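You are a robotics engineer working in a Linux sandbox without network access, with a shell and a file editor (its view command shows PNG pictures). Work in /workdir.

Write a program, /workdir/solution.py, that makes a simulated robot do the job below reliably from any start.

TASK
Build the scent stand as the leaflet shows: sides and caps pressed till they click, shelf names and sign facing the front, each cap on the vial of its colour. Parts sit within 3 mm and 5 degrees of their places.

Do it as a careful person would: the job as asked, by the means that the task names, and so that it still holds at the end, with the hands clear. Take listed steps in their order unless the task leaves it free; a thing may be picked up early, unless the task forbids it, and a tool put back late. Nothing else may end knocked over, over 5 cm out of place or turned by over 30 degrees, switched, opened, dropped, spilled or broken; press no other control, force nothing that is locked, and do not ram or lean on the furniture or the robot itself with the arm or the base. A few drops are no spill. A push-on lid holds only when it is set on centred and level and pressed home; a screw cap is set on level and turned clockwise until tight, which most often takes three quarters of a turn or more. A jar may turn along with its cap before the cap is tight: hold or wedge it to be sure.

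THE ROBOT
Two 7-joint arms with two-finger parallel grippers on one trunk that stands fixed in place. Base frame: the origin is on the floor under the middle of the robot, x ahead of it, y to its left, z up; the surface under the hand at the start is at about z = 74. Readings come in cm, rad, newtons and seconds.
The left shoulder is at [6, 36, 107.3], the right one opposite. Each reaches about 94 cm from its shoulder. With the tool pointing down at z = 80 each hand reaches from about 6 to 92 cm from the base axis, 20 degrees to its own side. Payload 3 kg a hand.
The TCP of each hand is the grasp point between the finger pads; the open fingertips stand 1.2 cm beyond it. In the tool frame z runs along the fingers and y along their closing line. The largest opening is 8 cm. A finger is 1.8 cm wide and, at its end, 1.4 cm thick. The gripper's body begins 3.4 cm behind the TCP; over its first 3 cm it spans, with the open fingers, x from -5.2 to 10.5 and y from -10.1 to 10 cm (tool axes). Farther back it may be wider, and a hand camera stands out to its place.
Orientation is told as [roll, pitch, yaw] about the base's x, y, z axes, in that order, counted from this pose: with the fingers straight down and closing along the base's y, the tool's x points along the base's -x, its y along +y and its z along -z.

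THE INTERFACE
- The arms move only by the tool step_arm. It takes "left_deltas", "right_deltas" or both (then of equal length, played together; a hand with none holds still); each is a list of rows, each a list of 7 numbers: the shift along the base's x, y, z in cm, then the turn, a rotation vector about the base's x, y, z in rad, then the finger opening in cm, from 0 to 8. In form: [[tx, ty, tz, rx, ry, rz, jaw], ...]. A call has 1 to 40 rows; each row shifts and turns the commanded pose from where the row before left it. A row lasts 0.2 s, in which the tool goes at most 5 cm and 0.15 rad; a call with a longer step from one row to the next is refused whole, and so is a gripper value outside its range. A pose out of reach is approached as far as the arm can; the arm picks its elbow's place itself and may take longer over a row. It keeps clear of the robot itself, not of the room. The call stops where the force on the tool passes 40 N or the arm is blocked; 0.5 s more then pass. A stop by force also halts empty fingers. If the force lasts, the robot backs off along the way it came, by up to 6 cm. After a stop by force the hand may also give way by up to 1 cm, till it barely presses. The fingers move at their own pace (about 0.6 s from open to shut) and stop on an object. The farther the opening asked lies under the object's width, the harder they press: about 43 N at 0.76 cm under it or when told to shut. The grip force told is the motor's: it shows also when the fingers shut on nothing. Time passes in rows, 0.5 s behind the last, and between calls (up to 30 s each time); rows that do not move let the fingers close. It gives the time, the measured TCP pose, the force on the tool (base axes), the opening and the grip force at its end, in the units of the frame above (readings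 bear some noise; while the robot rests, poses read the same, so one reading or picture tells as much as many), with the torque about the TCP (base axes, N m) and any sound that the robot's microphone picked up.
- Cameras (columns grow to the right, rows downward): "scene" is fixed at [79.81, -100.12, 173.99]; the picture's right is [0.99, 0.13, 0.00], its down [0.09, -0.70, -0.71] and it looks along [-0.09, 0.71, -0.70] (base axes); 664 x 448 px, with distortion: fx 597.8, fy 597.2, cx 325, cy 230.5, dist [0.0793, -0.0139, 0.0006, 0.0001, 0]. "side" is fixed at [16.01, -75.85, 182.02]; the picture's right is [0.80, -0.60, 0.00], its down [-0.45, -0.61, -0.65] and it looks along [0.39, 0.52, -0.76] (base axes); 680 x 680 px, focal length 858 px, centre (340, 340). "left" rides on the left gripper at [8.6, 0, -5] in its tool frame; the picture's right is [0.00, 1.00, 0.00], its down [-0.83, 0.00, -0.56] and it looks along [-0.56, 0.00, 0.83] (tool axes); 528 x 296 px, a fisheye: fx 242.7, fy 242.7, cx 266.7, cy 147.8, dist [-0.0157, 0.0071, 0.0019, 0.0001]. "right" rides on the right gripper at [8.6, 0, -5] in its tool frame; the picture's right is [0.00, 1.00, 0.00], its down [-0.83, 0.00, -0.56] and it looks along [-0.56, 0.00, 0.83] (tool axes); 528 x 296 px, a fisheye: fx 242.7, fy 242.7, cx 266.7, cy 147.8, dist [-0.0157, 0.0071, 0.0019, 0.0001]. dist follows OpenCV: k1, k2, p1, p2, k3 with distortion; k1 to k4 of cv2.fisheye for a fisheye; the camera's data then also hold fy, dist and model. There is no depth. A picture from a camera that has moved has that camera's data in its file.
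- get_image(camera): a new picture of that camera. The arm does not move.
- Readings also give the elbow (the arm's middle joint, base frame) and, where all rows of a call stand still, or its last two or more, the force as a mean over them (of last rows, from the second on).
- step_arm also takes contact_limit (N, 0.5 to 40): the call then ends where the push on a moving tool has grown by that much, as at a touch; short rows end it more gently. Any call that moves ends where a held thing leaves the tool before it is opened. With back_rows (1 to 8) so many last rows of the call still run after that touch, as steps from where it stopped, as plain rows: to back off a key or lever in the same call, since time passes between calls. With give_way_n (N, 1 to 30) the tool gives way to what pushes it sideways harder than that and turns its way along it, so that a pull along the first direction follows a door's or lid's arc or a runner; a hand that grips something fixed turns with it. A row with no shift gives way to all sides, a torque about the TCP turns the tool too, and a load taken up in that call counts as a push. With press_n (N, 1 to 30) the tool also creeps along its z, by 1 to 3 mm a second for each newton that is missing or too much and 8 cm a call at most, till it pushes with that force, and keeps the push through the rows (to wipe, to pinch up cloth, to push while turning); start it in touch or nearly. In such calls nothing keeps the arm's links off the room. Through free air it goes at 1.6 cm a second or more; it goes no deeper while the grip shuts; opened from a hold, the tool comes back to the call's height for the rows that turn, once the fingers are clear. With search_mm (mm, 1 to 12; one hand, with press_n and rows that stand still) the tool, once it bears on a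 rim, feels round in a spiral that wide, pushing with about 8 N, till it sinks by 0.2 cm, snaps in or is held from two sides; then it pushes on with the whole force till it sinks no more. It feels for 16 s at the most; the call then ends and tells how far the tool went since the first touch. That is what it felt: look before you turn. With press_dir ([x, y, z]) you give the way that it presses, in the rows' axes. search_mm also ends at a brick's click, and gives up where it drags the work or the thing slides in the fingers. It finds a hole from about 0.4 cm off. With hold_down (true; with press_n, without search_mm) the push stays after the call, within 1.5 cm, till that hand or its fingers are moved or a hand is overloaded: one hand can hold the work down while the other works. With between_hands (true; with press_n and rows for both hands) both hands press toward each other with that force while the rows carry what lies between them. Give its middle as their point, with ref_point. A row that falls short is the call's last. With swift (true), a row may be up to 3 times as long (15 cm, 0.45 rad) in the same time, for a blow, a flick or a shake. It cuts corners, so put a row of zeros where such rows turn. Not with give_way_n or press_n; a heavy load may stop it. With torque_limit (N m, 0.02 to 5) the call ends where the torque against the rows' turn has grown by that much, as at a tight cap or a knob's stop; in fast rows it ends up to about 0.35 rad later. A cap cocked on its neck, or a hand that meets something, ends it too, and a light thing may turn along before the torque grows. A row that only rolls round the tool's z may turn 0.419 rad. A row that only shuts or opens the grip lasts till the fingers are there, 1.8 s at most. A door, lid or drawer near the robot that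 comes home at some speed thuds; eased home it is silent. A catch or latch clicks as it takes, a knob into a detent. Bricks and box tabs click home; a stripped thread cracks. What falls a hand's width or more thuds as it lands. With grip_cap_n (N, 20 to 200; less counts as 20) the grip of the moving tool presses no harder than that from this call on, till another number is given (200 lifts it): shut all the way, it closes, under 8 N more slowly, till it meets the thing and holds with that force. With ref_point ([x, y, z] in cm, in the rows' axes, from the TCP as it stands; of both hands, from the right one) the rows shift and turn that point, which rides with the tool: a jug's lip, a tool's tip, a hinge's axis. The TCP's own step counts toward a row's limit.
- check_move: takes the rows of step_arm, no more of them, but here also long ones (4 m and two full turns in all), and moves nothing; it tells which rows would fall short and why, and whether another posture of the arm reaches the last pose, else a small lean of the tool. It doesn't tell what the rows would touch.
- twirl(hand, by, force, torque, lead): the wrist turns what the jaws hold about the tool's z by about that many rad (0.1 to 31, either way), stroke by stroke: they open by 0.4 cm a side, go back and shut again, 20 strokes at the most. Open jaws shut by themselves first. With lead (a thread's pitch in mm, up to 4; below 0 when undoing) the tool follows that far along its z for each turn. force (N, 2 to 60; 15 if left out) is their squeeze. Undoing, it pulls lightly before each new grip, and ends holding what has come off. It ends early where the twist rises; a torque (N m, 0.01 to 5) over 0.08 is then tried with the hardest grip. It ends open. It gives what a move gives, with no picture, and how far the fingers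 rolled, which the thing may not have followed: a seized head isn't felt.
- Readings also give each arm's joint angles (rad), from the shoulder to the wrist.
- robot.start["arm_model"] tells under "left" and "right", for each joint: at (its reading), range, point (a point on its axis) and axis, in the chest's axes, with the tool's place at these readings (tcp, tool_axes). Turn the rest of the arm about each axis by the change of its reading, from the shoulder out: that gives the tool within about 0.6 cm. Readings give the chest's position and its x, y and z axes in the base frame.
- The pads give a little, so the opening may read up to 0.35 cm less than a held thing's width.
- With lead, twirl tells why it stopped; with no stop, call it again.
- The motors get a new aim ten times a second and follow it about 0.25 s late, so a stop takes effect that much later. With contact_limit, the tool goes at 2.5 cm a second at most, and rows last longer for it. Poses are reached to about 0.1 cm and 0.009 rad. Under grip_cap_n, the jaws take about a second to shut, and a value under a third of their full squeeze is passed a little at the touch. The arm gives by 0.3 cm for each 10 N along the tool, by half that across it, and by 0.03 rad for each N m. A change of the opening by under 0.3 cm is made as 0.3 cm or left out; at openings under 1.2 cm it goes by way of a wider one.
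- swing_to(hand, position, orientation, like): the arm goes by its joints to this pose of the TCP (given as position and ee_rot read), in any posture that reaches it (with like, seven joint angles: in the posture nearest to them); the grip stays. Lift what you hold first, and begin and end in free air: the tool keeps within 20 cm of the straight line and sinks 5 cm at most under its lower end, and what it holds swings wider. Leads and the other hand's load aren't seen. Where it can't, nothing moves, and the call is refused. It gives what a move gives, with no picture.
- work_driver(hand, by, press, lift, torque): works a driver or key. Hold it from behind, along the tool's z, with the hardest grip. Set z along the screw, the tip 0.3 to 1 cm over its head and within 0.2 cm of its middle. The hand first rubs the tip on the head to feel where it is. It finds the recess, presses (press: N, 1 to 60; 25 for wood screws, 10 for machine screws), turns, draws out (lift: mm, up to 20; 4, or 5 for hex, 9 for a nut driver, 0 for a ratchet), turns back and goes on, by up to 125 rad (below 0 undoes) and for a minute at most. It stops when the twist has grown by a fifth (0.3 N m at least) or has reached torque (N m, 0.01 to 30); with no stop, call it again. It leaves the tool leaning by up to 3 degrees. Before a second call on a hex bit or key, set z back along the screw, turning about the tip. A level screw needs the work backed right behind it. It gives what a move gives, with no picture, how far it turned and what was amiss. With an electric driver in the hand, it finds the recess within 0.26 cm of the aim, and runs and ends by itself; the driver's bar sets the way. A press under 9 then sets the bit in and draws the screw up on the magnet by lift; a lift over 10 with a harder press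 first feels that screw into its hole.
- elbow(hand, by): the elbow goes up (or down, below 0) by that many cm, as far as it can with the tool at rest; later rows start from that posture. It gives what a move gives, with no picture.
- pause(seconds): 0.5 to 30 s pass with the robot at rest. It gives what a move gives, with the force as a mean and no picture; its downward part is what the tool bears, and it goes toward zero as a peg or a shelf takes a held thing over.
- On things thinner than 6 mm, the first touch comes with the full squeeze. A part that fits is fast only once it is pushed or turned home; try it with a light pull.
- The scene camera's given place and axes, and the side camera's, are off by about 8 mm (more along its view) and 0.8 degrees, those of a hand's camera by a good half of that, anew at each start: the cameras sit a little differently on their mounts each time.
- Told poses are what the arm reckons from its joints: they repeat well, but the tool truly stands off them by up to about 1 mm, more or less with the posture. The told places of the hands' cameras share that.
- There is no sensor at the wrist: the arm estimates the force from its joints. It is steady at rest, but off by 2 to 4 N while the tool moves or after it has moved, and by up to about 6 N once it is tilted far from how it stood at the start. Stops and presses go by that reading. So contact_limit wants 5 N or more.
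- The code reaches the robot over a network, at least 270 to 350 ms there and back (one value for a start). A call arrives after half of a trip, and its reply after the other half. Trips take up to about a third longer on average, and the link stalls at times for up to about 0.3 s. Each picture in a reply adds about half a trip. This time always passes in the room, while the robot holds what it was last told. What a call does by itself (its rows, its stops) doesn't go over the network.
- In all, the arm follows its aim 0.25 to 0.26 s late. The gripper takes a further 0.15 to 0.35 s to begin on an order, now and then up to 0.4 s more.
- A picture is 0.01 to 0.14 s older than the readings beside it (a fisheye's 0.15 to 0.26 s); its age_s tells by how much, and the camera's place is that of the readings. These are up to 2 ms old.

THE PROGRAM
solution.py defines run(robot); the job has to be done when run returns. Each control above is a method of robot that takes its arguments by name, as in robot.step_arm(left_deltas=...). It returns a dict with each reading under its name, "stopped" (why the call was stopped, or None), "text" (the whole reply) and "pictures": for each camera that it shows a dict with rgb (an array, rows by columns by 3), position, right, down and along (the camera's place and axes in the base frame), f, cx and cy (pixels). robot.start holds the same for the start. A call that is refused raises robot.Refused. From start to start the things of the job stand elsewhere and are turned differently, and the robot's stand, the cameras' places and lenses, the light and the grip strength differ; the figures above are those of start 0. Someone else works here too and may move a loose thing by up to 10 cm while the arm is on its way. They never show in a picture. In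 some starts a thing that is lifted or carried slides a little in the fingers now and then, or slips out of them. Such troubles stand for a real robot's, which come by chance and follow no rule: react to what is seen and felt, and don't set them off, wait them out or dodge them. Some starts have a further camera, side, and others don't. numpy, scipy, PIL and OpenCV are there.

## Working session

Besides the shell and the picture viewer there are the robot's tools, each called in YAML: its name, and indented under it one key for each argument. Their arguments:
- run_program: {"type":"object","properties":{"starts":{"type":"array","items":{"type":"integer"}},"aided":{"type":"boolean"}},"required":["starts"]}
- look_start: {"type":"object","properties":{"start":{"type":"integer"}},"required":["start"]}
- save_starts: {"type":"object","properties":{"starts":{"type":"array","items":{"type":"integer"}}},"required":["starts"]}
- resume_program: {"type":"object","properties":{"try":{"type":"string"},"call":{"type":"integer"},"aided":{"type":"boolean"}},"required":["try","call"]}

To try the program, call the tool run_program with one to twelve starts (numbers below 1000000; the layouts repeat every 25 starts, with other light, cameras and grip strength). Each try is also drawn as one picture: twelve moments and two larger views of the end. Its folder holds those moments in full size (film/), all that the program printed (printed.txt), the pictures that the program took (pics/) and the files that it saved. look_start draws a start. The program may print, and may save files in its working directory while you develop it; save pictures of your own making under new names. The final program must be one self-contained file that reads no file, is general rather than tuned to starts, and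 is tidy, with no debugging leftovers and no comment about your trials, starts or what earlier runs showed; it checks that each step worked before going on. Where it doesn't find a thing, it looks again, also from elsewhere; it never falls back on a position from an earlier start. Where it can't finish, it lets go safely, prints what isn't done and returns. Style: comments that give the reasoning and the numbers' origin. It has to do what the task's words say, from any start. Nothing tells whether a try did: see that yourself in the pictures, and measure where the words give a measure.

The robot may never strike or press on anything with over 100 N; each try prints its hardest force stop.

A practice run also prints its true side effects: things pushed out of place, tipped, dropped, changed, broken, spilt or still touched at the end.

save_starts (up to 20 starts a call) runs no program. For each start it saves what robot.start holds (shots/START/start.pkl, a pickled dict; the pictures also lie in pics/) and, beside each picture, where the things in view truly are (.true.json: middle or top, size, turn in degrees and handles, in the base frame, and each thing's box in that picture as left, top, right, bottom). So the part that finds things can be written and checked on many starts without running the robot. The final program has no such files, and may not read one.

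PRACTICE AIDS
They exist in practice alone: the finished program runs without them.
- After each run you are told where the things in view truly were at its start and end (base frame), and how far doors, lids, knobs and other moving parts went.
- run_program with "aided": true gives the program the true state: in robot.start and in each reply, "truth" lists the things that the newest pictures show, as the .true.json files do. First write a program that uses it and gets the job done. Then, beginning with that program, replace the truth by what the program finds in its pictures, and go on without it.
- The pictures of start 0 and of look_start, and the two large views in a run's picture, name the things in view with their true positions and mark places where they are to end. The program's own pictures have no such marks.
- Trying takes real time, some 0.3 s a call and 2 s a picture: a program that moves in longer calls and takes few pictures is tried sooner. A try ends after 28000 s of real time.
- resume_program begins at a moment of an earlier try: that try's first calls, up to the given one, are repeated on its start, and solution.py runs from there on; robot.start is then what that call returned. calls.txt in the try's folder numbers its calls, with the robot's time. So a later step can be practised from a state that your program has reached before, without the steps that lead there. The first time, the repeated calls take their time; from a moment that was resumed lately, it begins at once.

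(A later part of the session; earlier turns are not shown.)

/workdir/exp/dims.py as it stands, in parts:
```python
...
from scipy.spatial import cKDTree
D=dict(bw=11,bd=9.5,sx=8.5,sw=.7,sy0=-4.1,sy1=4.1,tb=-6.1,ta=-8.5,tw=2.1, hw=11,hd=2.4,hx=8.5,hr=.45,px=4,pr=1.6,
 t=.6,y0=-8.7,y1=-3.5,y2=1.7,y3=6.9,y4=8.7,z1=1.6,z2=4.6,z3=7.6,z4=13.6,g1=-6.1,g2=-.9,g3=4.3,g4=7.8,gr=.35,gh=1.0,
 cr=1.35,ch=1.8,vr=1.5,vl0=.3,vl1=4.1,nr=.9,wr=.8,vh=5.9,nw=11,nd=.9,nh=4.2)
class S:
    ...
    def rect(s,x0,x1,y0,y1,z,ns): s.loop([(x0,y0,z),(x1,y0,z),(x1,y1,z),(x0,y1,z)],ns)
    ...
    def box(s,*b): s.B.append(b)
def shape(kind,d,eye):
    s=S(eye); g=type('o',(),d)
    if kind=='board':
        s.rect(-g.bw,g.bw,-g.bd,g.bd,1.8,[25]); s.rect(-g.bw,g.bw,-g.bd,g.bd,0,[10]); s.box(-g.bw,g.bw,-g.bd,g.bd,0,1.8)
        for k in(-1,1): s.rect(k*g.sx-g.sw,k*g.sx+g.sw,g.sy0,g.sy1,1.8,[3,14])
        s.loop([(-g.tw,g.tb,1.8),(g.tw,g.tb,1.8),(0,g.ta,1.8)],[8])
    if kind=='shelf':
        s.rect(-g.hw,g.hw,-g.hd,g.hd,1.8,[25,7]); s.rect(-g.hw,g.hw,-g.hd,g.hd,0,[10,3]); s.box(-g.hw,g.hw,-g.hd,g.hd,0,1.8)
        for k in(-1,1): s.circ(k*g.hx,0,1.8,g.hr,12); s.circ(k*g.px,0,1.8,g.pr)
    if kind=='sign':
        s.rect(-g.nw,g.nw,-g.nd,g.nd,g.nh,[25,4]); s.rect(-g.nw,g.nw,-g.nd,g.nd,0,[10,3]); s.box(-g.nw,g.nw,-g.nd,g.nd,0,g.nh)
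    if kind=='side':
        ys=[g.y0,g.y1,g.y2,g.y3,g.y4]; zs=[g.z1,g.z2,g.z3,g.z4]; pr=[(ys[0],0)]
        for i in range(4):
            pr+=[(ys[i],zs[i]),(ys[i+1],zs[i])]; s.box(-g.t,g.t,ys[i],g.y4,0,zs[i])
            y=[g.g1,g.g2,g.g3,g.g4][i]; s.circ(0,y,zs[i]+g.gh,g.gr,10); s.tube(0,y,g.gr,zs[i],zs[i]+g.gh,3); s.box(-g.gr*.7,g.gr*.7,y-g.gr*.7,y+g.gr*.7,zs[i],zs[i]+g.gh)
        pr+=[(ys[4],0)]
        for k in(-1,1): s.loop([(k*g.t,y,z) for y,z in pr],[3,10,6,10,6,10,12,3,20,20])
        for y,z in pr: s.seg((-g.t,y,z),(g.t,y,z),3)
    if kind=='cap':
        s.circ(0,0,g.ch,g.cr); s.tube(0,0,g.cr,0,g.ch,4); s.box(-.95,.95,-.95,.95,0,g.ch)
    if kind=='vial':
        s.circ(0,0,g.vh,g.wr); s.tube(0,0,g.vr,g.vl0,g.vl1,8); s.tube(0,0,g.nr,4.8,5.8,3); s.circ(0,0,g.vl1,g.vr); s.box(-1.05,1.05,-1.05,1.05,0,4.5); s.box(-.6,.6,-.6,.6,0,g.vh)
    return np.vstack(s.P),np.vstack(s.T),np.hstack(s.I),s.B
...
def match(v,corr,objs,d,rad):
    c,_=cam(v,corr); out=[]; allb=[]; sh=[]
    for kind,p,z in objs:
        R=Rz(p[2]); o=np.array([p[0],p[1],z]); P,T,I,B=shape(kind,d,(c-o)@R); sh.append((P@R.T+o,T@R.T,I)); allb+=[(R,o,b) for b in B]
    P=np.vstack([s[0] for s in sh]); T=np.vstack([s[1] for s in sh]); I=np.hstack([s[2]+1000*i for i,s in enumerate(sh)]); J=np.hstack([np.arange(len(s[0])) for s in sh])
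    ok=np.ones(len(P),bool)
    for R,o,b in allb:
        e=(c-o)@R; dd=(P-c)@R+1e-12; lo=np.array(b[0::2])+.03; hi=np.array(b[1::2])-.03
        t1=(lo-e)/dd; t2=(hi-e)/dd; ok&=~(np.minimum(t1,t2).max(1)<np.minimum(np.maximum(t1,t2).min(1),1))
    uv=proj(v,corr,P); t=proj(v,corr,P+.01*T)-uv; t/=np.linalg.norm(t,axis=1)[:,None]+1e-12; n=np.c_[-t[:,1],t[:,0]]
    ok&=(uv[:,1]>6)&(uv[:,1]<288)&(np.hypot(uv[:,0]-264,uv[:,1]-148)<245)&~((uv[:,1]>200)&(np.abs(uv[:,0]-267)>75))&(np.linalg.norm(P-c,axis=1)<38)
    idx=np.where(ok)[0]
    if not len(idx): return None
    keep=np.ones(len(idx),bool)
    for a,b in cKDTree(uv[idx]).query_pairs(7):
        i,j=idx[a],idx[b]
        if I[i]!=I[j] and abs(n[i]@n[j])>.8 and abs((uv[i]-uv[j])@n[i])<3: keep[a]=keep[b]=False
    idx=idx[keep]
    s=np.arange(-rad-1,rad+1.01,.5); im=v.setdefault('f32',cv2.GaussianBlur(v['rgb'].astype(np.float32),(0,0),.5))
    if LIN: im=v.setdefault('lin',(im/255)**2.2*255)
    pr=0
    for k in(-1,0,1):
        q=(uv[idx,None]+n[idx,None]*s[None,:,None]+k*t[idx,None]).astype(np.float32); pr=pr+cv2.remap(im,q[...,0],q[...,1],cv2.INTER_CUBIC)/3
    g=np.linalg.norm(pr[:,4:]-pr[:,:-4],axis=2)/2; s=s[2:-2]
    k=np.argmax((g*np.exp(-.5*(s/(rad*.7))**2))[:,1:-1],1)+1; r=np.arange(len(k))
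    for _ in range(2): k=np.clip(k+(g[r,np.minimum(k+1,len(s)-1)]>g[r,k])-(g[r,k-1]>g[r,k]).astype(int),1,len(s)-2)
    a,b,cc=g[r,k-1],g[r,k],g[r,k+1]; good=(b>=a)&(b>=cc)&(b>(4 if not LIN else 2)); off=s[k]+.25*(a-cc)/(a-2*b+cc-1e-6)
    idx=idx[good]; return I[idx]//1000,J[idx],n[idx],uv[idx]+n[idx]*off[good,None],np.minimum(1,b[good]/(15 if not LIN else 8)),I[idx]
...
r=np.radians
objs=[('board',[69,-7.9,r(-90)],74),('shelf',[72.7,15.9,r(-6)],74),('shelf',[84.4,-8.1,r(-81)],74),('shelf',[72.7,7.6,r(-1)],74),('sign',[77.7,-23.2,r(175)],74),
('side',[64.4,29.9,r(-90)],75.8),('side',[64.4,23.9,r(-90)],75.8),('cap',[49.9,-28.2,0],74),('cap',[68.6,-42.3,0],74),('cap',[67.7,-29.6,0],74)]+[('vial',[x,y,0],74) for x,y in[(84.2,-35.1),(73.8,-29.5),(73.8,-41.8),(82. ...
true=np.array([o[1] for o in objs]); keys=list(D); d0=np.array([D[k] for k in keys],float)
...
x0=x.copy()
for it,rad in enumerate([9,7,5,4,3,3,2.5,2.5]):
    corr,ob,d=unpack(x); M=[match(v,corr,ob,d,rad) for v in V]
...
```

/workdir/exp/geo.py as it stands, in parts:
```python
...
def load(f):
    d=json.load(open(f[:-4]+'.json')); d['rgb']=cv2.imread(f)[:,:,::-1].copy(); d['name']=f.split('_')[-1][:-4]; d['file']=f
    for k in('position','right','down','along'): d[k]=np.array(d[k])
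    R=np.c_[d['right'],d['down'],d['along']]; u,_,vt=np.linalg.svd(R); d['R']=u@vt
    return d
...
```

View /workdir/v/a.png

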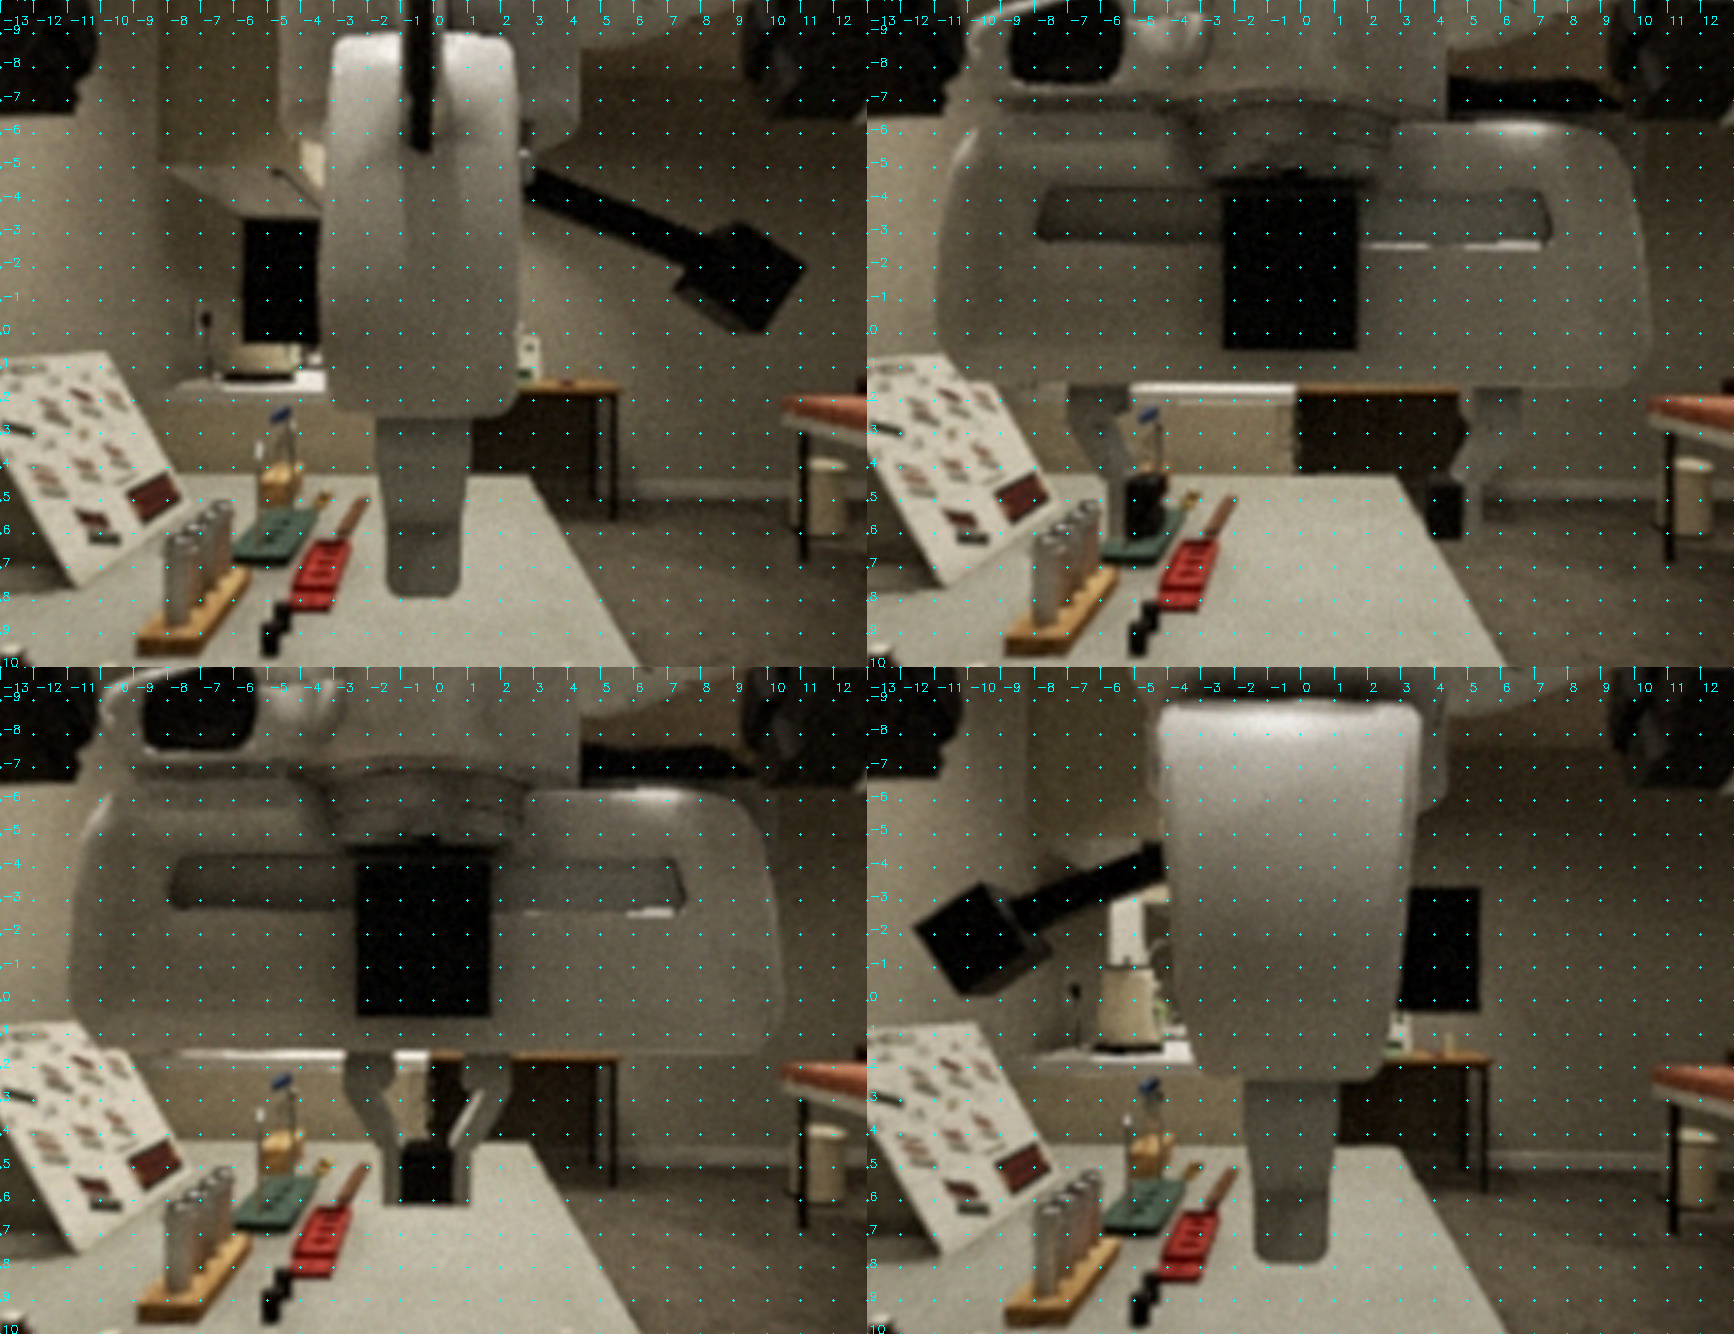

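View /workdir/v/b.png

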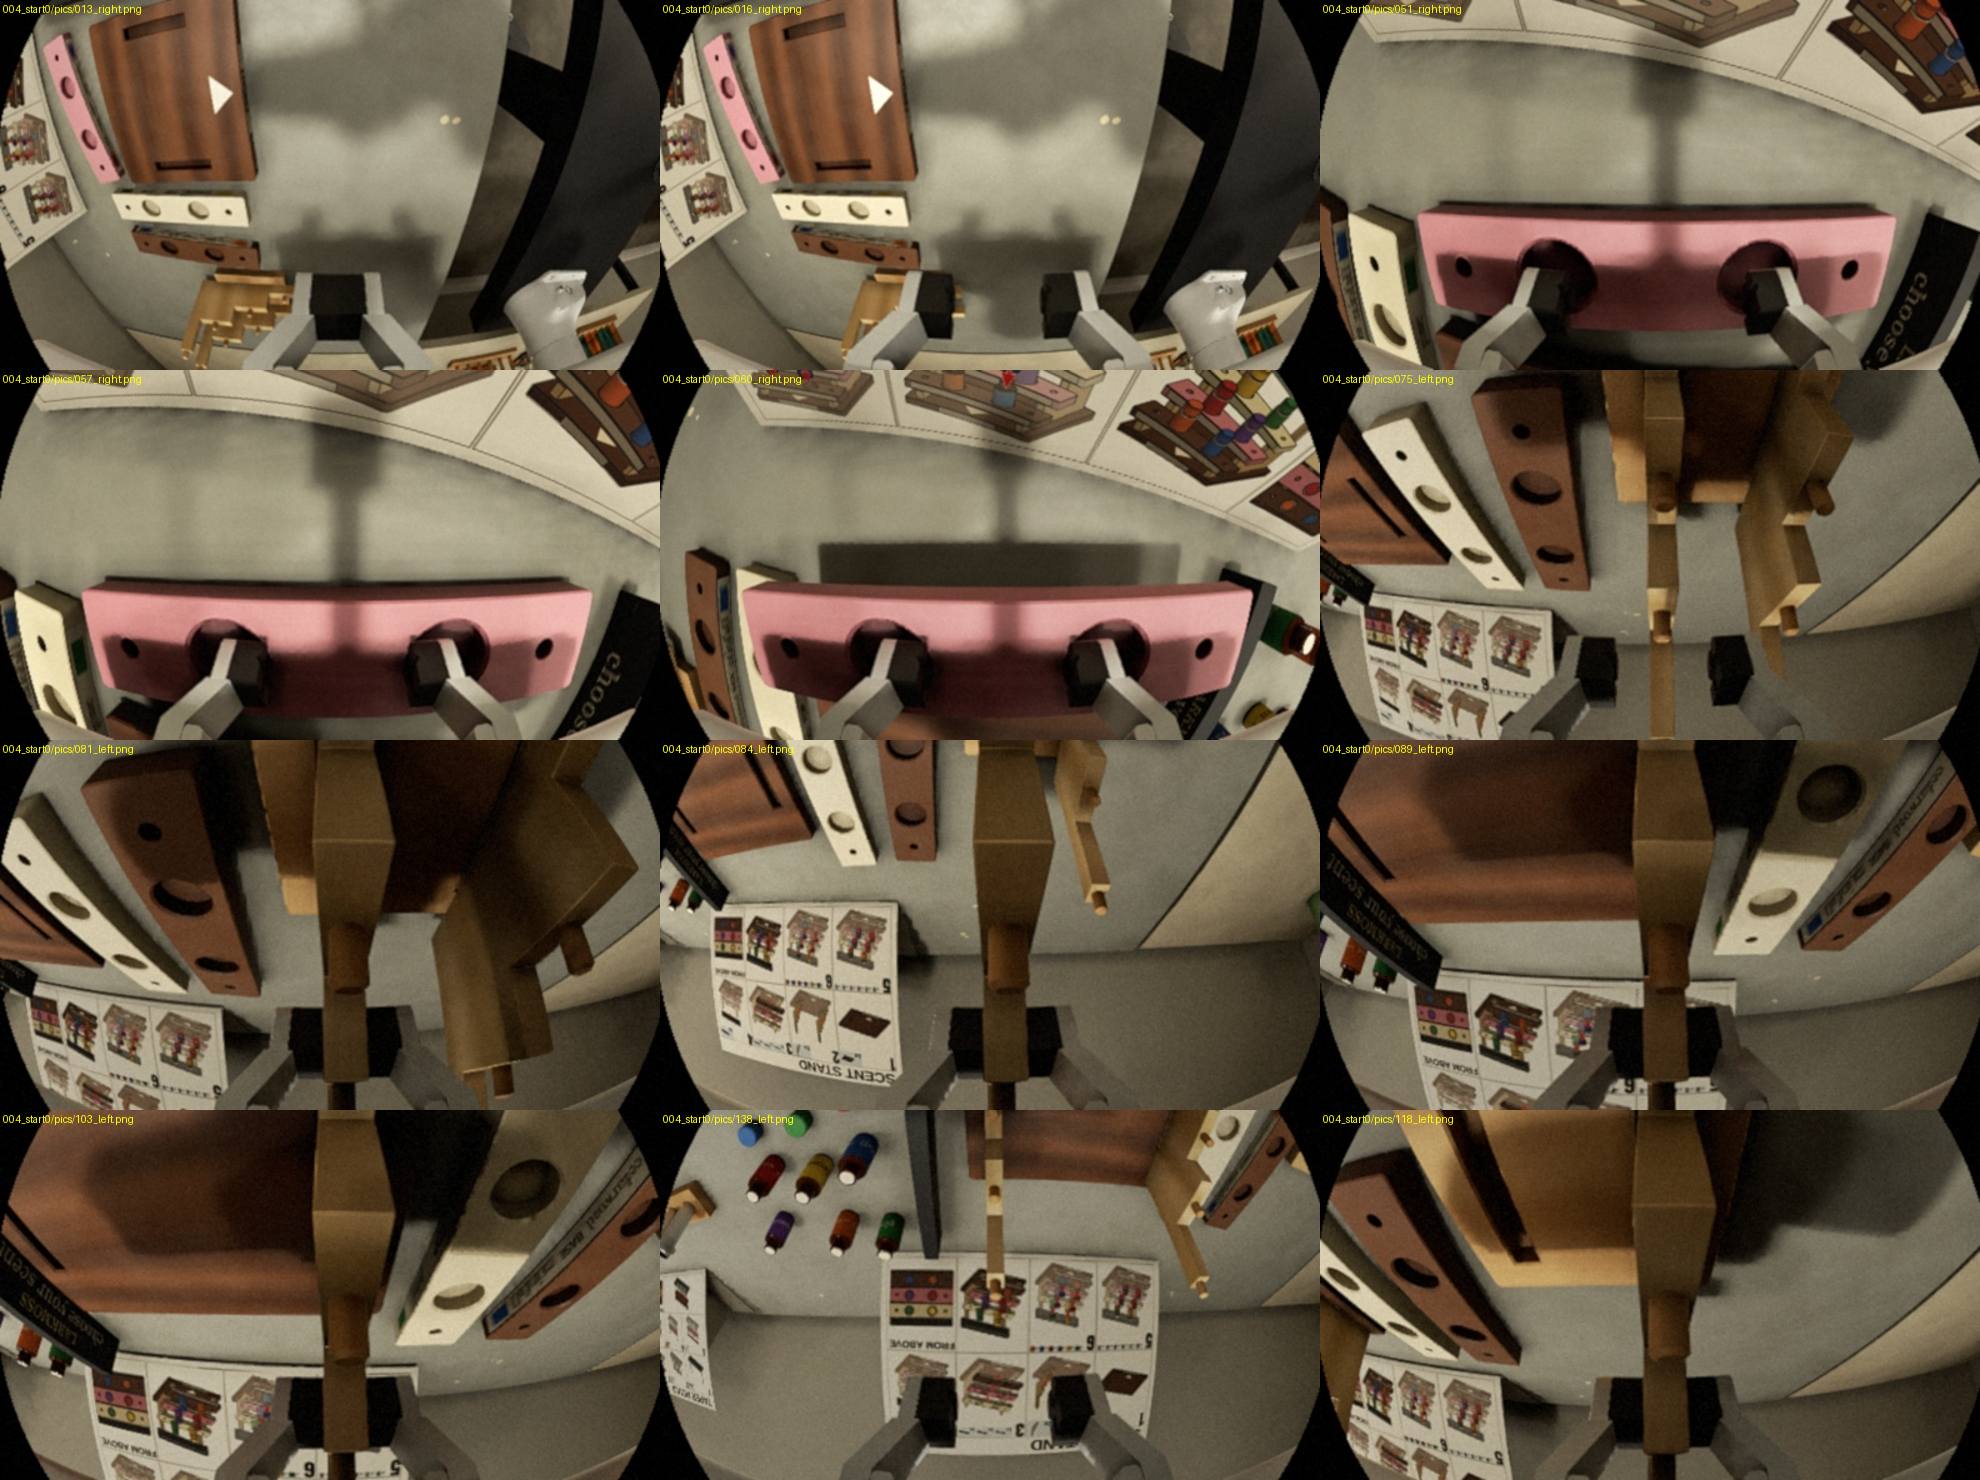

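```bash
cd /workdir; python3 - <<'E'
import re
s=open('exp/dims.py').read()
s=s.replace("nh=4.2)","nh=4.2,z0=0,rw=4.6,rd=6,rh=1.6,pd=1.0,pf=1.6)").replace("pr=[(ys[0],0)]","pr=[(ys[0],g.z0)]").replace("pr+=[(ys[4],0)]","pr+=[(ys[4],g.z0)]").replace("s.box(-g.t,g.t,ys[i],g.y4,0,zs[i])","s.box(-g.t,g.t,ys[i],g.y4,g.z0,zs[i])")
s=s.replace("    if kind=='sign':","    if kind=='rack':\n        s.rect(-g.rw,g.rw,-g.rd,g.rd,g.rh,[15]); s.rect(-g.rw,g.rw,-g.rd,g.rd,0,[10]); s.box(-g.rw,g.rw,-g.rd,g.rd,0,g.rh)\n    if kind=='sign':")
s=s.replace("('cap',[49.9","('rack',[64.4,26.9,r(-90)],74),('cap',[49.9").replace("z1=1.6,z2=4.6,z3=7.6,z4=13.6","z1=1.7,z2=4.7,z3=7.7,z4=13.4").replace("gh=1.0","gh=1.2").replace("vl1=4.1","vl1=4.3").replace("tb=-6.1,ta=-8.5","tb=-5.95,ta=-8.4")
s=s.replace("(im/255)**2.2*255","(im/255)**1.3*255").replace("[9,7,5,4,3,3,2.5,2.5]","[9,7,5,4,4,4,3,3,2.5,2.5]")
open('exp/dims.py','w').write(s)
E
python3 exp/dims.py lin | tail -4
python3 - <<'E'
import cv2,numpy as np,pickle
from exp.geo import *
# leaflet of every start, warped onto that of start 0
ref=cv2.imread('shots/0/pics/000_side.png'); q=np.float32([[483,103],[678,248],[561,408],[401,252]]); W,H=420,300
H0=cv2.getPerspectiveTransform(q,np.float32([[0,0],[W,0],[W,H],[0,H]])); ref=cv2.warpPerspective(ref,H0,(W,H),flags=cv2.INTER_CUBIC)
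sift=cv2.SIFT_create(); k0,d0=sift.detectAndCompute(ref,None); out=[]
for s in range(25):
    best=(0,None)
    for c in('side','scene'):
        im=cv2.resize(cv2.imread(f'shots/{s}/pics/000_{c}.png'),None,fx=2,fy=2,interpolation=cv2.INTER_CUBIC); k,d=sift.detectAndCompute(im,None)
        m=[a for a,b in cv2.BFMatcher().knnMatch(d0,d,2) if a.distance<.8*b.distance]
        if len(m)<8: continue
        M,inl=cv2.findHomography(np.float32([k[a.trainIdx].pt for a in m]),np.float32([k0[a.queryIdx].pt for a in m]),cv2.RANSAC,4)
        if M is not None and inl.sum()>best[0]: best=(inl.sum(),cv2.warpPerspective(im,M,(W,H),flags=cv2.INTER_CUBIC))
    t=best[1][160:,205:] if best[1] is not None else np.zeros((140,215,3),'u1'); t=t.copy(); cv2.putText(t,str(s),(0,15),0,.6,(0,0,255),2); out.append(t)
cv2.imwrite('v/a.png',np.vstack([np.hstack(out[i:i+5]) for i in range(0,25,5)]))
E
```

```text
 -0.005  0.002]
{'bw': 10.927, 'bd': 9.434, 'sx': 8.493, 'sw': 0.727, 'sy0': -4.119, 'sy1': 4.172, 'tb': -5.934, 'ta': -8.401, 'tw': 2.165, 'hw': 10.96, 'hd': 2.397, 'hx': 8.492, 'hr': 0.43, 'px': 3.997, 'pr': 1.607, 't': 0.601, 'y0': -8.691, 'y1': -3.445, 'y2': 1.671, 'y3': 6.922, 'y4': 8.689, 'z1': 1.657, 'z2': 4.677, 'z3': 7.706, 'z4': 13.381, 'g1': -6.118, 'g2': -0.894, 'g3': 4.299, 'g4': 7.774, 'gr': 0.38, 'gh': 1.226, 'cr': 1.317, 'ch': 1.677, 'vr': 1.51, 'vl0': 0.3, 'vl1': 4.312, 'nr': 0.9, 'wr': 0.731, 'vh': 5.901, 'nw': 10.943, 'nd': 0.884, 'nh': 4.207, 'z0': -0.097, 'rw': 4.585, 'rd': 5.984, 'rh': 1.507, 'pd': 1.0, 'pf': 1.6}
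[[0.04, -0.03, 0.01], [-0.0, 0.08, -0.0], [0.02, 0.02, -0.01], [0.02, 0.03, -0.01], [0.0, 0.04, 0.0], [0.02, -0.02, 0.01], [0.05, -0.02, 0.0], [0.1, -0.38, 0.0], [-0.02, 0.04, -0.0], [-0.02, 0.14, -0.0], [-0.02, 0.07, 0.0], [-0.01, 0.14, -0.0], [0.05, 0.11, 0.0], [-0.01, 0.16, -0.0], [-0.25, 0.22, -0.0], [0.02, 0.11, -0.0], [0.01, 0.09, 0.0]]
[0.27, 0.29, 0.23, 0.24, 0.42, 0.24, 0.29, 0.45, 0.26, 0.23, 0.54, 0.35, 0.23, 0.34, 0.29, 0.44, 0.22, 0.33, 0.33, 0.22]
```

View /workdir/v/a.png

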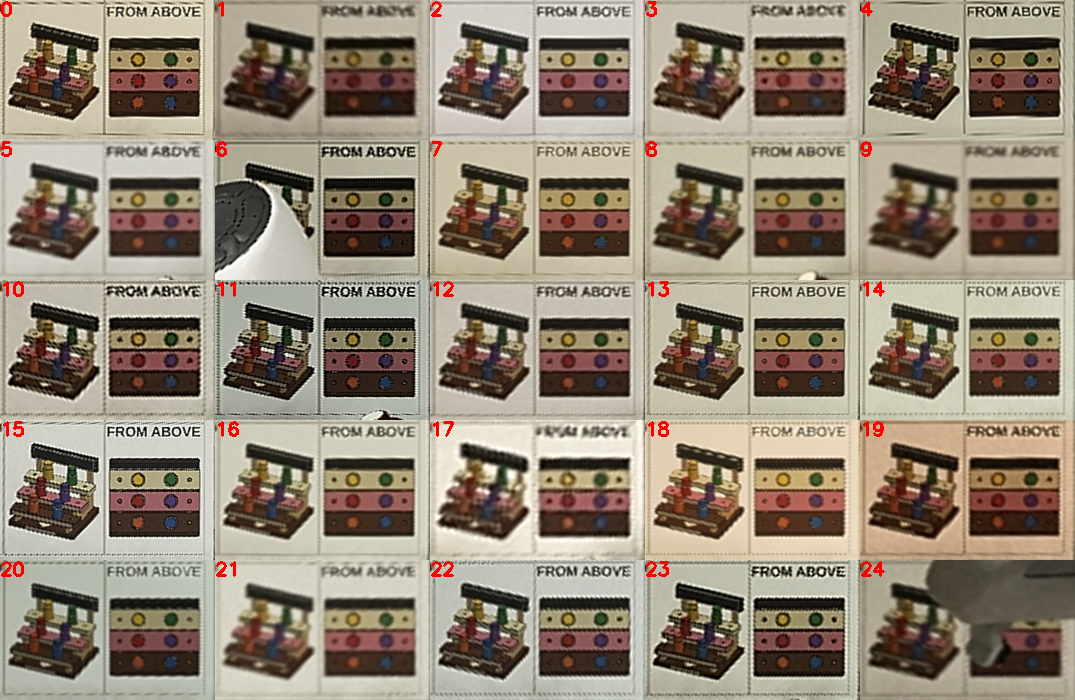

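```bash
cd /workdir; mkdir -p src; cat > src/10_geometry.py <<'E'
import itertools
from collections import namedtuple

import cv2
import numpy as np
from scipy import ndimage
from scipy.spatial import cKDTree
from scipy.spatial.transform import Rotation

# ---------------------------------------------------------------------------
# Poses: 4 x 4 matrices, lengths in cm
# ---------------------------------------------------------------------------

UP = np.array([0.0, 0.0, 1.0])
TABLE = 74.0  # height of the table top, as the robot's description gives it
FINGERS_DOWN = np.diag([-1.0, 1.0, -1.0])  # tool axes at roll = pitch = yaw = 0


def pose(place=(0, 0, 0), axes=np.eye(3)):
    matrix = np.eye(4)
    matrix[:3, :3], matrix[:3, 3] = axes, place
    return matrix


def inverse(matrix):
    return pose(-matrix[:3, 3] @ matrix[:3, :3], matrix[:3, :3].T)


def apply(matrix, points):
    return np.asarray(points) @ matrix[:3, :3].T + matrix[:3, 3]


def shifted(matrix, by):
    return pose(matrix[:3, 3] + by, matrix[:3, :3])


def turn(vector):
    """Rotation matrix of a rotation vector (rad)."""
    return cv2.Rodrigues(np.asarray(vector, float))[0]


def turn_between(start, end):
    """Rotation vector, in the base's axes, that takes one pose's axes to another's."""
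    return Rotation.from_matrix(end[:3, :3] @ start[:3, :3].T).as_rotvec()


def about(axis, degrees):
    return turn(np.eye(3)['xyz'.index(axis)] * np.radians(degrees))


def heading_of(vector):
    return np.degrees(np.arctan2(vector[1], vector[0]))


def angle_between(first, second):
    return np.degrees(np.arccos(np.clip(unit(first) @ unit(second), -1, 1)))


def unit(vectors):
    return vectors / (np.linalg.norm(vectors, axis=-1, keepdims=True) + 1e-12)


def tool_axes(heading, lean=0.0):
    """Tool axes whose camera looks toward `heading`, the fingers leaning that way by `lean`.

    The fingers always close level.  A positive lean lowers the hand camera, a negative one raises it.
    """
    return about('z', heading) @ about('y', -lean) @ FINGERS_DOWN


def spaced(low, high, step):
    """Evenly spaced numbers from low to high, ends included, at most `step` apart."""
    return np.linspace(low, high, max(2, int(np.ceil((high - low) / step - 1e-9)) + 1))


def box_distance(points, low, high):
    """Signed distance of points from a box that lies along the axes."""
    excess = np.maximum(np.asarray(low) - points, points - np.asarray(high))
    return np.linalg.norm(np.maximum(excess, 0), axis=-1) + np.minimum(excess.max(axis=-1), 0)


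E
cat > src/20_parts.py <<'E'
# ---------------------------------------------------------------------------
# The kit: shapes of its parts and what the leaflet asks for
# ---------------------------------------------------------------------------

class Shape:
    """A part in its own frame: solids (to hide and to hit things), visible edges and coloured skin."""

    EDGE_STEP = 0.4  # spacing of edge samples: about 3 px from the usual viewing distance
    SKIN_STEP = 0.6  # spacing of skin samples: finer than the thinnest piece of the gripper

    def __init__(self, kind):
        self.kind = kind
        self.boxes, self.rods, self.edges, self.faces = [], [], [], []

    def line(self, start, end):
        start, end = np.array(start, float), np.array(end, float)
        length = np.linalg.norm(end - start)
        inset = min(0.3, 0.3 * length)  # corners are rounded and blurred
        along = spaced(inset, length - inset, self.EDGE_STEP)[:, None]
        self.edges.append((start + along * unit(end - start), unit(end - start) + 0 * along))

    def loop(self, corners):
        for start, end in zip(corners, corners[1:] + corners[:1]):
            self.line(start, end)

    def rectangle(self, x, half_x, half_y, z):
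        self.loop([(x + i * half_x, j * half_y, z) for i, j in ((-1, -1), (1, -1), (1, 1), (-1, 1))])

    def ring(self, x, y, radius, z):
        angle = np.linspace(0, 2 * np.pi, max(12, int(20 * radius)), endpoint=False)
        cos, sin = np.cos(angle), np.sin(angle)
        self.edges.append((np.c_[x + radius * cos, y + radius * sin, z + 0 * cos], np.c_[-sin, cos, 0 * cos]))

    def block(self, half_x, half_y, height, colour):
        """A box that stands on z = 0, with all its edges."""
        self.box((-half_x, -half_y, 0), (half_x, half_y, height), colour)
        self.rectangle(0, half_x, half_y, 0)
        self.rectangle(0, half_x, half_y, height)
        for x, y in itertools.product((-half_x, half_x), (-half_y, half_y)):
            self.line((x, y, 0), (x, y, height))

    def box(self, low, high, colour):
        self.boxes.append((np.array(low, float), np.array(high, float)))
        for axis, (sign, level) in itertools.product(range(3), ((-1, low), (1, high))):
            ticks = [[level[k]] if k == axis else spaced(low[k], high[k], self.SKIN_STEP) for k in range(3)]
            points = np.array(list(itertools.product(*ticks)))
            self.faces.append((points, sign * np.eye(3)[axis] + 0 * points, colour))

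    def rod(self, x, y, radius, bottom, top, colour, top_colour=None):
        """A cylinder along z; its outline depends on the view, so it has no fixed edges."""
        self.rods.append((x, y, radius, bottom, top))
        angle = np.linspace(0, 2 * np.pi, max(6, int(12 * radius)), endpoint=False)
        outward = np.c_[np.cos(angle), np.sin(angle), 0 * angle]
        for z in spaced(bottom, top, self.SKIN_STEP):
            self.faces.append(((x, y, z) + radius * outward, outward, colour))
        disc = np.vstack([np.zeros((1, 3))] + [r * outward for r in spaced(0, radius, self.SKIN_STEP)[1:-1]])
        self.faces.append(((x, y, top) + disc, UP + 0 * disc, top_colour or colour))
        self.faces.append(((x, y, bottom) + disc, 0 * disc - UP, colour))

    def finish(self):
        self.edge_points = np.vstack([points for points, _ in self.edges])
        self.edge_tangents = np.vstack([tangents for _, tangents in self.edges])
        self.edge_numbers = np.concatenate([[k] * len(points) for k, (points, _) in enumerate(self.edges)])
        skin = np.vstack([points for points, _, _ in self.faces])
        normals = np.vstack([normals for _, normals, _ in self.faces])
        colours = np.concatenate([[colour] * len(points) for points, _, colour in self.faces])
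        outside = self.distance(skin + 0.05 * normals) > 0
        self.skin, self.normals, self.colours = skin[outside], normals[outside], colours[outside]
        self.low, self.high = self.skin.min(axis=0), self.skin.max(axis=0)
        self.middle = (self.low + self.high) / 2
        self.radius = np.linalg.norm(self.high - self.middle)
        return self

    def distance(self, points):
        """Signed distance of points from the solid."""
        distances = [box_distance(points, low, high) for low, high in self.boxes]
        for x, y, radius, bottom, top in self.rods:
            radial = np.stack([np.hypot(points[..., 0] - x, points[..., 1] - y), points[..., 2]], axis=-1)
            distances.append(box_distance(radial, (-radius, bottom), (radius, top)))
        return np.min(distances, axis=0)

    def outline(self, eye):
        """Edge samples seen from `eye` (in this frame): points, tangents and the number of each edge."""
        points, tangents, numbers = [self.edge_points], [self.edge_tangents], [self.edge_numbers]
        for k, (x, y, radius, bottom, top) in enumerate(self.rods):
            toward = np.arctan2(eye[1] - y, eye[0] - x)
            spread = np.arccos(min(1.0, radius / (np.hypot(eye[0] - x, eye[1] - y) + 1e-9)))
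            heights = spaced(bottom + 0.25, top - 0.25, self.EDGE_STEP)[:, None]
            for j, angle in enumerate((toward - spread, toward + spread)):
                points.append((x + radius * np.cos(angle), y + radius * np.sin(angle), 0) + heights * UP)
                tangents.append(UP + 0 * heights)
                numbers.append(np.full(len(heights), len(self.edges) + 2 * k + j))
        return np.vstack(points), np.vstack(tangents), np.concatenate(numbers)

    def hides(self, eye, points, shrink=0.03):
        """Which of the sight lines from `eye` to the points pass through the solid."""
        rays = points - eye + 1e-9
        hidden = np.zeros(len(points), bool)
        for low, high in self.boxes:
            first, second = (low + shrink - eye) / rays, (high - shrink - eye) / rays
            enter, leave = np.minimum(first, second).max(axis=1), np.maximum(first, second).min(axis=1)
            hidden |= np.maximum(enter, 0) < np.minimum(leave, 1)
        for x, y, radius, bottom, top in self.rods:
            offset = eye[:2] - (x, y)
            square = (rays[:, :2] ** 2).sum(axis=1)
            nearest = -(rays[:, :2] @ offset) / square
            half = np.sqrt(np.maximum(nearest ** 2 - (offset @ offset - (radius - shrink) ** 2) / square, 0))
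            first, second = (bottom + shrink - eye[2]) / rays[:, 2], (top - shrink - eye[2]) / rays[:, 2]
            enter = np.maximum(nearest - half, np.minimum(first, second))
            leave = np.minimum(nearest + half, np.maximum(first, second))
            hidden |= np.maximum(enter, 0) < np.minimum(leave, 1)
        return hidden


# Sizes of the kit in cm, measured on its parts.  Every part's frame has x to the right and y to the
# back, as seen from the stand's front, and its origin in the middle of the face that it stands on.
PLANK = 1.8            # thickness of the board and the shelves
SIDE_X = 8.5           # the slots, and so the sides and all pegs, stand this far from the middle
TENON = 1.0            # a side's tenon reaches this far into its slot
STEP_FRONTS = (-8.7, -3.5, 1.7, 6.9)  # three steps and the post
STEP_TOPS = (1.85, 4.85, 7.85, 13.6)
PEG_YS = (-6.1, -0.9, 4.3, 7.8)
PEG = 1.2              # height of a peg
POCKET_X, POCKET_RADIUS, POCKET_DEPTH = 4.0, 1.6, 1.0
VIAL_HEIGHT = 5.9
CAP_HEIGHT = 1.8
CAP_OVERLAP = 1.2      # a cap that is home reaches this far down the neck
RACK_HEIGHT, RACK_SLOT_X = 1.6, 3.0

# The leaflet, from the lowest shelf in front to the highest: the shelf, its left vial, its right vial.
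LEAFLET = (('brown', 'orange', 'blue'), ('pink', 'red', 'purple'), ('cream', 'yellow', 'green'))


def board_shape():
    shape = Shape('board')
    shape.block(10.95, 9.45, PLANK, 'walnut')  # 22 x 19 less the bevel
    for x in (-SIDE_X, SIDE_X):
        shape.rectangle(x, 0.7, 4.12, PLANK)
    shape.loop([(-2.15, -5.95, PLANK), (2.15, -5.95, PLANK), (0, -8.4, PLANK)])  # the arrow at the front
    return shape.finish()


def rack_shape():
    shape = Shape('rack')
    shape.block(4.6, 6.0, RACK_HEIGHT, 'oak')
    return shape.finish()


def side_shape():
    shape = Shape('side')
    profile = [(STEP_FRONTS[0], 0)]
    for front, back, top, peg_y in zip(STEP_FRONTS, STEP_FRONTS[1:] + (8.7,), STEP_TOPS, PEG_YS):
        shape.box((-0.6, front, 0), (0.6, back, top), 'beech')
        shape.rod(0, peg_y, 0.37, top, top + PEG, 'oak')
        shape.ring(0, peg_y, 0.37, top + PEG)
        profile += [(front, top), (back, top)]
    profile.append((8.7, 0))
    shape.box((-0.6, -4, -TENON), (0.6, 4, 0), 'beech')
    for x in (-0.6, 0.6):
        shape.loop([(x, y, z) for y, z in profile + [(4, 0), (4, -TENON), (-4, -TENON), (-4, 0)]])
    for y, z in profile:
        shape.line((-0.6, y, z), (0.6, y, z))
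    return shape.finish()


def shelf_shape(colour):
    shape = Shape('shelf')
    shape.block(10.97, 2.39, PLANK, colour)
    for sign in (-1, 1):
        shape.ring(sign * SIDE_X, 0, 0.43, PLANK)
        shape.ring(sign * SIDE_X, 0, 0.43, 0)
        shape.ring(sign * POCKET_X, 0, POCKET_RADIUS, PLANK)
    return shape.finish()


def sign_shape():
    shape = Shape('sign')
    shape.block(10.96, 0.89, 4.2, 'black')
    return shape.finish()


def vial_shape(colour):
    shape = Shape('vial')
    shape.rod(0, 0, 1.5, 0, 4.3, colour, 'glass')  # as far as the label reaches
    shape.rod(0, 0, 0.9, 4.3, VIAL_HEIGHT - 0.03, 'glass', 'white')
    shape.ring(0, 0, 1.5, 4.3)
    shape.ring(0, 0, 0.73, VIAL_HEIGHT)  # the white stopper
    shape.ring(0, 0, 1.5, 0)
    return shape.finish()


def cap_shape(colour):
    shape = Shape('cap')
    shape.rod(0, 0, 1.33, 0, CAP_HEIGHT - 0.08, colour)  # the top's rim is bevelled
    shape.ring(0, 0, 1.3, CAP_HEIGHT - 0.06)
    shape.ring(0, 0, 1.33, 0)
    return shape.finish()


class Thing:
    """A part of the kit, with all that is known about where it is and where it belongs."""

    def __init__(self, name, shape):
        self.name, self.shape, self.kind = name, shape, shape.kind
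        self.pose = None
        self.round = self.kind in ('vial', 'cap')

    @property
    def middle(self):
        return apply(self.pose, self.shape.middle)


def make_kit():
    things = [Thing('board', board_shape()), Thing('rack', rack_shape()), Thing('sign', sign_shape())]
    things += [Thing(name, side_shape()) for name in ('first side', 'second side')]
    for shelf, *scents in LEAFLET:
        things.append(Thing(shelf + ' shelf', shelf_shape(shelf)))
        for scent in scents:
            things += [Thing(scent + ' vial', vial_shape(scent)), Thing(scent + ' cap', cap_shape(scent))]
    return {thing.name: thing for thing in things}


E
cat > src/50_arm.py <<'E'
# ---------------------------------------------------------------------------
# The arms
# ---------------------------------------------------------------------------

class Trouble(Exception):
    """A step did not work; the message says how."""


class Link:
    """The robot, with its latest readings."""

    def __init__(self, robot):
        self.robot = robot
        self.readings = robot.start

    def call(self, control, **arguments):
        try:
            self.readings = getattr(self.robot, control)(**arguments)
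        except self.robot.Refused as refusal:
            raise Trouble(f'the robot refused a move ({refusal})')
        return self.readings


Posture = namedtuple('Posture', 'spare roll bend wrist elbow')


class Arm:
    """One arm: what it can reach, and straight moves of its tool."""

    ROW_SHIFT, ROW_TURN = 4.5, 0.14  # per row; the robot allows 5 cm and 0.15 rad
    ROWS = 40                        # per call
    CAMERA = np.array([8.6, 0.0, -5.0])
    SIGHT = np.array([-0.56, 0.0, 0.83])

    def __init__(self, link, side):
        self.link, self.side = link, side
        self.sign = 1 if side == 'left' else -1
        self.aim, self.jaw = self.pose, 8.0
        self.mount = np.eye(4)  # where the camera truly sits, seen from its told place
        start = link.robot.start
        model = start['arm_model'][side]
        points, axes = np.array(model['point']), np.array(model['axis'])
        self.shoulder = points[0] + start['chest position']
        self.upper = np.linalg.norm(points[3] - points[0])
        self.fore = np.linalg.norm(points[4] - points[3])
        # The forearm's roll axis passes the elbow at an angle.
        self.fore_skew = np.arccos(abs(unit(points[4] - points[3]) @ axes[4]))
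        told = np.array(model['tool_axes'])
        hand = told @ (np.array(model['tcp']) - points[4])  # from the wrist to the TCP, in tool axes
        self.hand_length, self.hand_offset = hand[2], np.hypot(*hand[:2])
        # The roll is the angle, about the tool's z, from the wrist's offset to the tool's -x.
        roll = np.arctan2(hand[1], -hand[0])
        sense = np.sign(axes[6] @ told[2])
        self.roll_range = np.sort(roll + sense * (np.array(model['range'][6]) - model['at'][6]))
        self.roll_of = lambda joints: roll + sense * (joints[6] - model['at'][6])

    def reading(self, name):
        return self.link.readings[f'{self.side}_{name}']

    @property
    def pose(self):
        return pose(self.reading('position'), Rotation.from_euler('xyz', self.reading('ee_rot')).as_matrix() @ FINGERS_DOWN)

    def posture(self, poses):
        """The elbow-up posture for each of an array of tool poses.

        It gives the reach to spare (cm), the tool's roll on the last joint (rad), the bend between
        forearm and tool (rad), and the places of wrist and elbow.
        """
        x, y, z, tcp = (poses[..., :3, k] for k in range(4))
        forearm = unit(tcp - self.shoulder) - 0.3 * UP
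        for _ in range(6):
            offset = unit(forearm - z * (forearm * z).sum(axis=-1, keepdims=True))
            wrist = tcp - self.hand_length * z - self.hand_offset * offset
            span = np.linalg.norm(wrist - self.shoulder, axis=-1, keepdims=True)
            outward = (wrist - self.shoulder) / span
            upward = unit(UP - outward * outward[..., 2:])
            droop = np.arccos(np.clip((span ** 2 + self.fore ** 2 - self.upper ** 2) / (2 * span * self.fore), -1, 1))
            forearm = outward * np.cos(droop + self.fore_skew) - upward * np.sin(droop + self.fore_skew)
        elbow = wrist - self.fore * (outward * np.cos(droop) - upward * np.sin(droop))
        roll = np.arctan2((offset * y).sum(axis=-1), -(offset * x).sum(axis=-1))
        middle = self.roll_range.mean()
        roll = middle + (roll - middle + np.pi) % (2 * np.pi) - np.pi
        bend = np.arccos(np.clip((forearm * z).sum(axis=-1), -1, 1))
        return Posture(self.upper + self.fore - span[..., 0], roll, bend, wrist, elbow)

    def ease(self, poses):
        """How well each tool pose is within the arm's range: below 0 it is not, from 1 on with ease."""
        posture = self.posture(poses)
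        to_stop = np.minimum(posture.roll - self.roll_range[0], self.roll_range[1] - posture.roll)
        span = self.upper + self.fore - posture.spare
        return np.min([(posture.spare - 0.6) / 3,     # a stretched arm is neither accurate nor fast
                       (span - 27) / 8,               # nor can it fold up further
                       (to_stop - 0.1) / 0.3,
                       (posture.bend - 0.25) / 0.2,   # the wrist flips where it is straight
                       (2.6 - posture.bend) / 0.3], axis=0)

    def way(self, start, end):
        """Poses along the straight way between two, as a function of the fraction gone.

        The tool rolls the way round that keeps the last joint off its stops.
        """
        axis = np.cross(start[:3, 2], end[:3, 2])
        swing = unit(axis) * np.arctan2(np.linalg.norm(axis), start[:3, 2] @ end[:3, 2])
        rest = (turn(swing) @ start[:3, :3]).T @ end[:3, :3]
        twist = np.arctan2(rest[1, 0], rest[0, 0])

        def at(fraction):
            axes = turn(swing * fraction) @ start[:3, :3] @ turn(UP * twist * fraction)
            return pose(start[:3, 3] + fraction * (end[:3, 3] - start[:3, 3]), axes)

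        rolls = self.posture(np.array([at(fraction) for fraction in np.linspace(0, 1, 9)])).roll
        twist += rolls[-1] - np.unwrap(rolls)[-1]
        return at, np.hypot(np.linalg.norm(swing), twist)

    def rows_to(self, waypoints, pace):
        """Rows that take the commanded pose through the waypoints, easing in and out."""
        legs, start = [], self.aim
        for end in waypoints:
            at, angle = self.way(start, end)
            length = np.linalg.norm(end[:3, 3] - start[:3, 3])
            legs.append((at, max(length / (pace * self.ROW_SHIFT), angle / self.ROW_TURN, 1e-6)))
            start = end
        poses = [self.aim]
        for at, length in legs:
            count = int(np.ceil(length)) + (length > 2)
            weights = np.ones(count)
            if length > 2:
                weights[[0, -1]] = 0.5
            poses += [at(fraction) for fraction in np.cumsum(weights) / weights.sum()]
        return [[*(end[:3, 3] - start[:3, 3]), *turn_between(start, end), self.jaw]
                for start, end in zip(poses, poses[1:])], poses[1:]

    def step(self, rows, **options):
        rows = [[float(value) for value in row] for row in rows]
        return self.link.call('step_arm', **{self.side + '_deltas': rows}, **options)

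    def go(self, *waypoints, pace=1.0, **options):
        """Move through the waypoints; return why the robot stopped short, or None."""
        rows, poses = self.rows_to(waypoints, pace)
        for first in range(0, len(rows), self.ROWS):
            stopped = self.step(rows[first:first + self.ROWS], **options)['stopped']
            if stopped:
                self.aim = self.pose
                return stopped
            self.aim = poses[min(first + self.ROWS, len(rows)) - 1]
        return None

    def looking(self, eye, heading, lean):
        """The tool pose that puts the hand camera at `eye`."""
        axes = tool_axes(heading, lean)
        return pose(eye - axes @ self.CAMERA, axes)


E
cat > exp/survey.py <<'E'
def run(robot):
    import pickle
    link=Link(robot); arms={s:Arm(link,s) for s in('left','right')}; out=[]
    def park(a): return pose((28,58*a.sign,112),tool_axes(0))
    def shot(a):
        p=robot.get_image(camera=a.side)['pictures'][a.side]; out.append((a.side,p,a.pose,a.reading('opening')))
    for a in arms.values(): print(a.side,a.upper,a.fore,a.fore_skew,a.hand_length,a.hand_offset,a.roll_range)
    a=arms['left']; print(a.go(shifted(a.aim,UP*(110-a.aim[2,3])),park(a)))
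    for side in('right','left'):
        a=arms[side]; s=a.sign; a.go(shifted(a.aim,UP*(110-a.aim[2,3]))) if side=='right' else None
        for eye,h,l in [((32,22,116),0,-28),((52,22,118),0,-20),((40,2,104),10,8),((64,-6,106),75,-8),((62,42,108),-70,-2),((80,12,112),-165,-12)]:
            T=a.looking(np.array(eye)*[1,s,1],h*s,l); st=a.go(T); po=a.posture(T)
            print(side,eye,st,np.round(a.pose[:3,3]-T[:3,3],2),turn_between(T,a.pose).round(3),'ease %.2f roll %.2f %.2f bend %.2f %.2f'%(a.ease(T),po.roll,a.roll_of(a.reading('joint angles')),po.bend,a.reading('joint angles')[5]),po.elbow.round(0),a.reading('elbow'))
            shot(a)
        a.go(park(a))
    robot.get_image(camera='scene')
    pickle.dump(out,open('views.pkl','wb'))
E
cat src/10_geometry.py src/20_parts.py src/50_arm.py exp/survey.py > solution.py; python3 -c "
import solution as S,time,pickle
t=time.time(); k=S.make_kit(); print(time.time()-t,{n:(len(v.shape.skin),len(v.shape.edge_points)) for n,v in list(k.items())[:8]})
class R: start=pickle.load(open('shots/0/start.pkl','rb'))
l=S.Link(R)
for s in('left','right'):
    a=S.Arm(l,s); print(a.posture(a.pose),a.reading('joint angles'),a.reading('elbow'),a.roll_range,a.roll_of(a.reading('joint angles')))
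    for eye,h,le in [((32,22,116),0,-28),((52,22,118),0,-20),((40,2,104),10,8),((64,-6,106),75,-8),((62,42,108),-70,-2),((80,12,112),-165,-12)]:
        print(a.ease(a.looking(S.np.array(eye)*[1,a.sign,1],h*a.sign,le)))
"
```

```text
0.018569469451904297 {'board': (3076, 547), 'rack': (1018, 228), 'sign': (976, 276), 'first side': (1286, 394), 'second side': (1286, 394), 'brown shelf': (1060, 396), 'orange vial': (258, 74), 'orange cap': (122, 52)}
Posture(spare=np.float64(23.14762845807857), roll=np.float64(-0.2925202486931888), bend=np.float64(0.9626683235580402), wrist=array([ 50.16121407,  22.75092183, 123.36599079]), elbow=array([ 15.41817879,  33.17360722, 138.4475036 ])) [0.201, 0.052, 0.093, 2.124, -0.005, 0.963, 0.297] [15.51, 33.31, 138.41] [-2.07702559  3.64765441] -0.29708559006267726
1.8684514920607649
3.357110103573342
2.25733715590766
0.8501390675789074
3.2388417286331164
3.1301451518558667
Posture(spare=np.float64(29.943733776165026), roll=np.float64(0.1711086745915531), bend=np.float64(0.8642462611912621), wrist=array([ 45.17091336, -29.16586623, 120.879855  ]), elbow=array([ 11.12897065, -35.11840003, 139.54063949])) [0.096, -0.096, 0.075, 2.374, 0.009, 0.864, 0.164] [11.08, -34.92, 139.5] [-3.64716568  2.07751432] 0.16457431889145174
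1.8679115828802964
3.3570658015566144
2.2580954964572904
0.8507478117049435
3.2380669429164977
3.126881265920207
```

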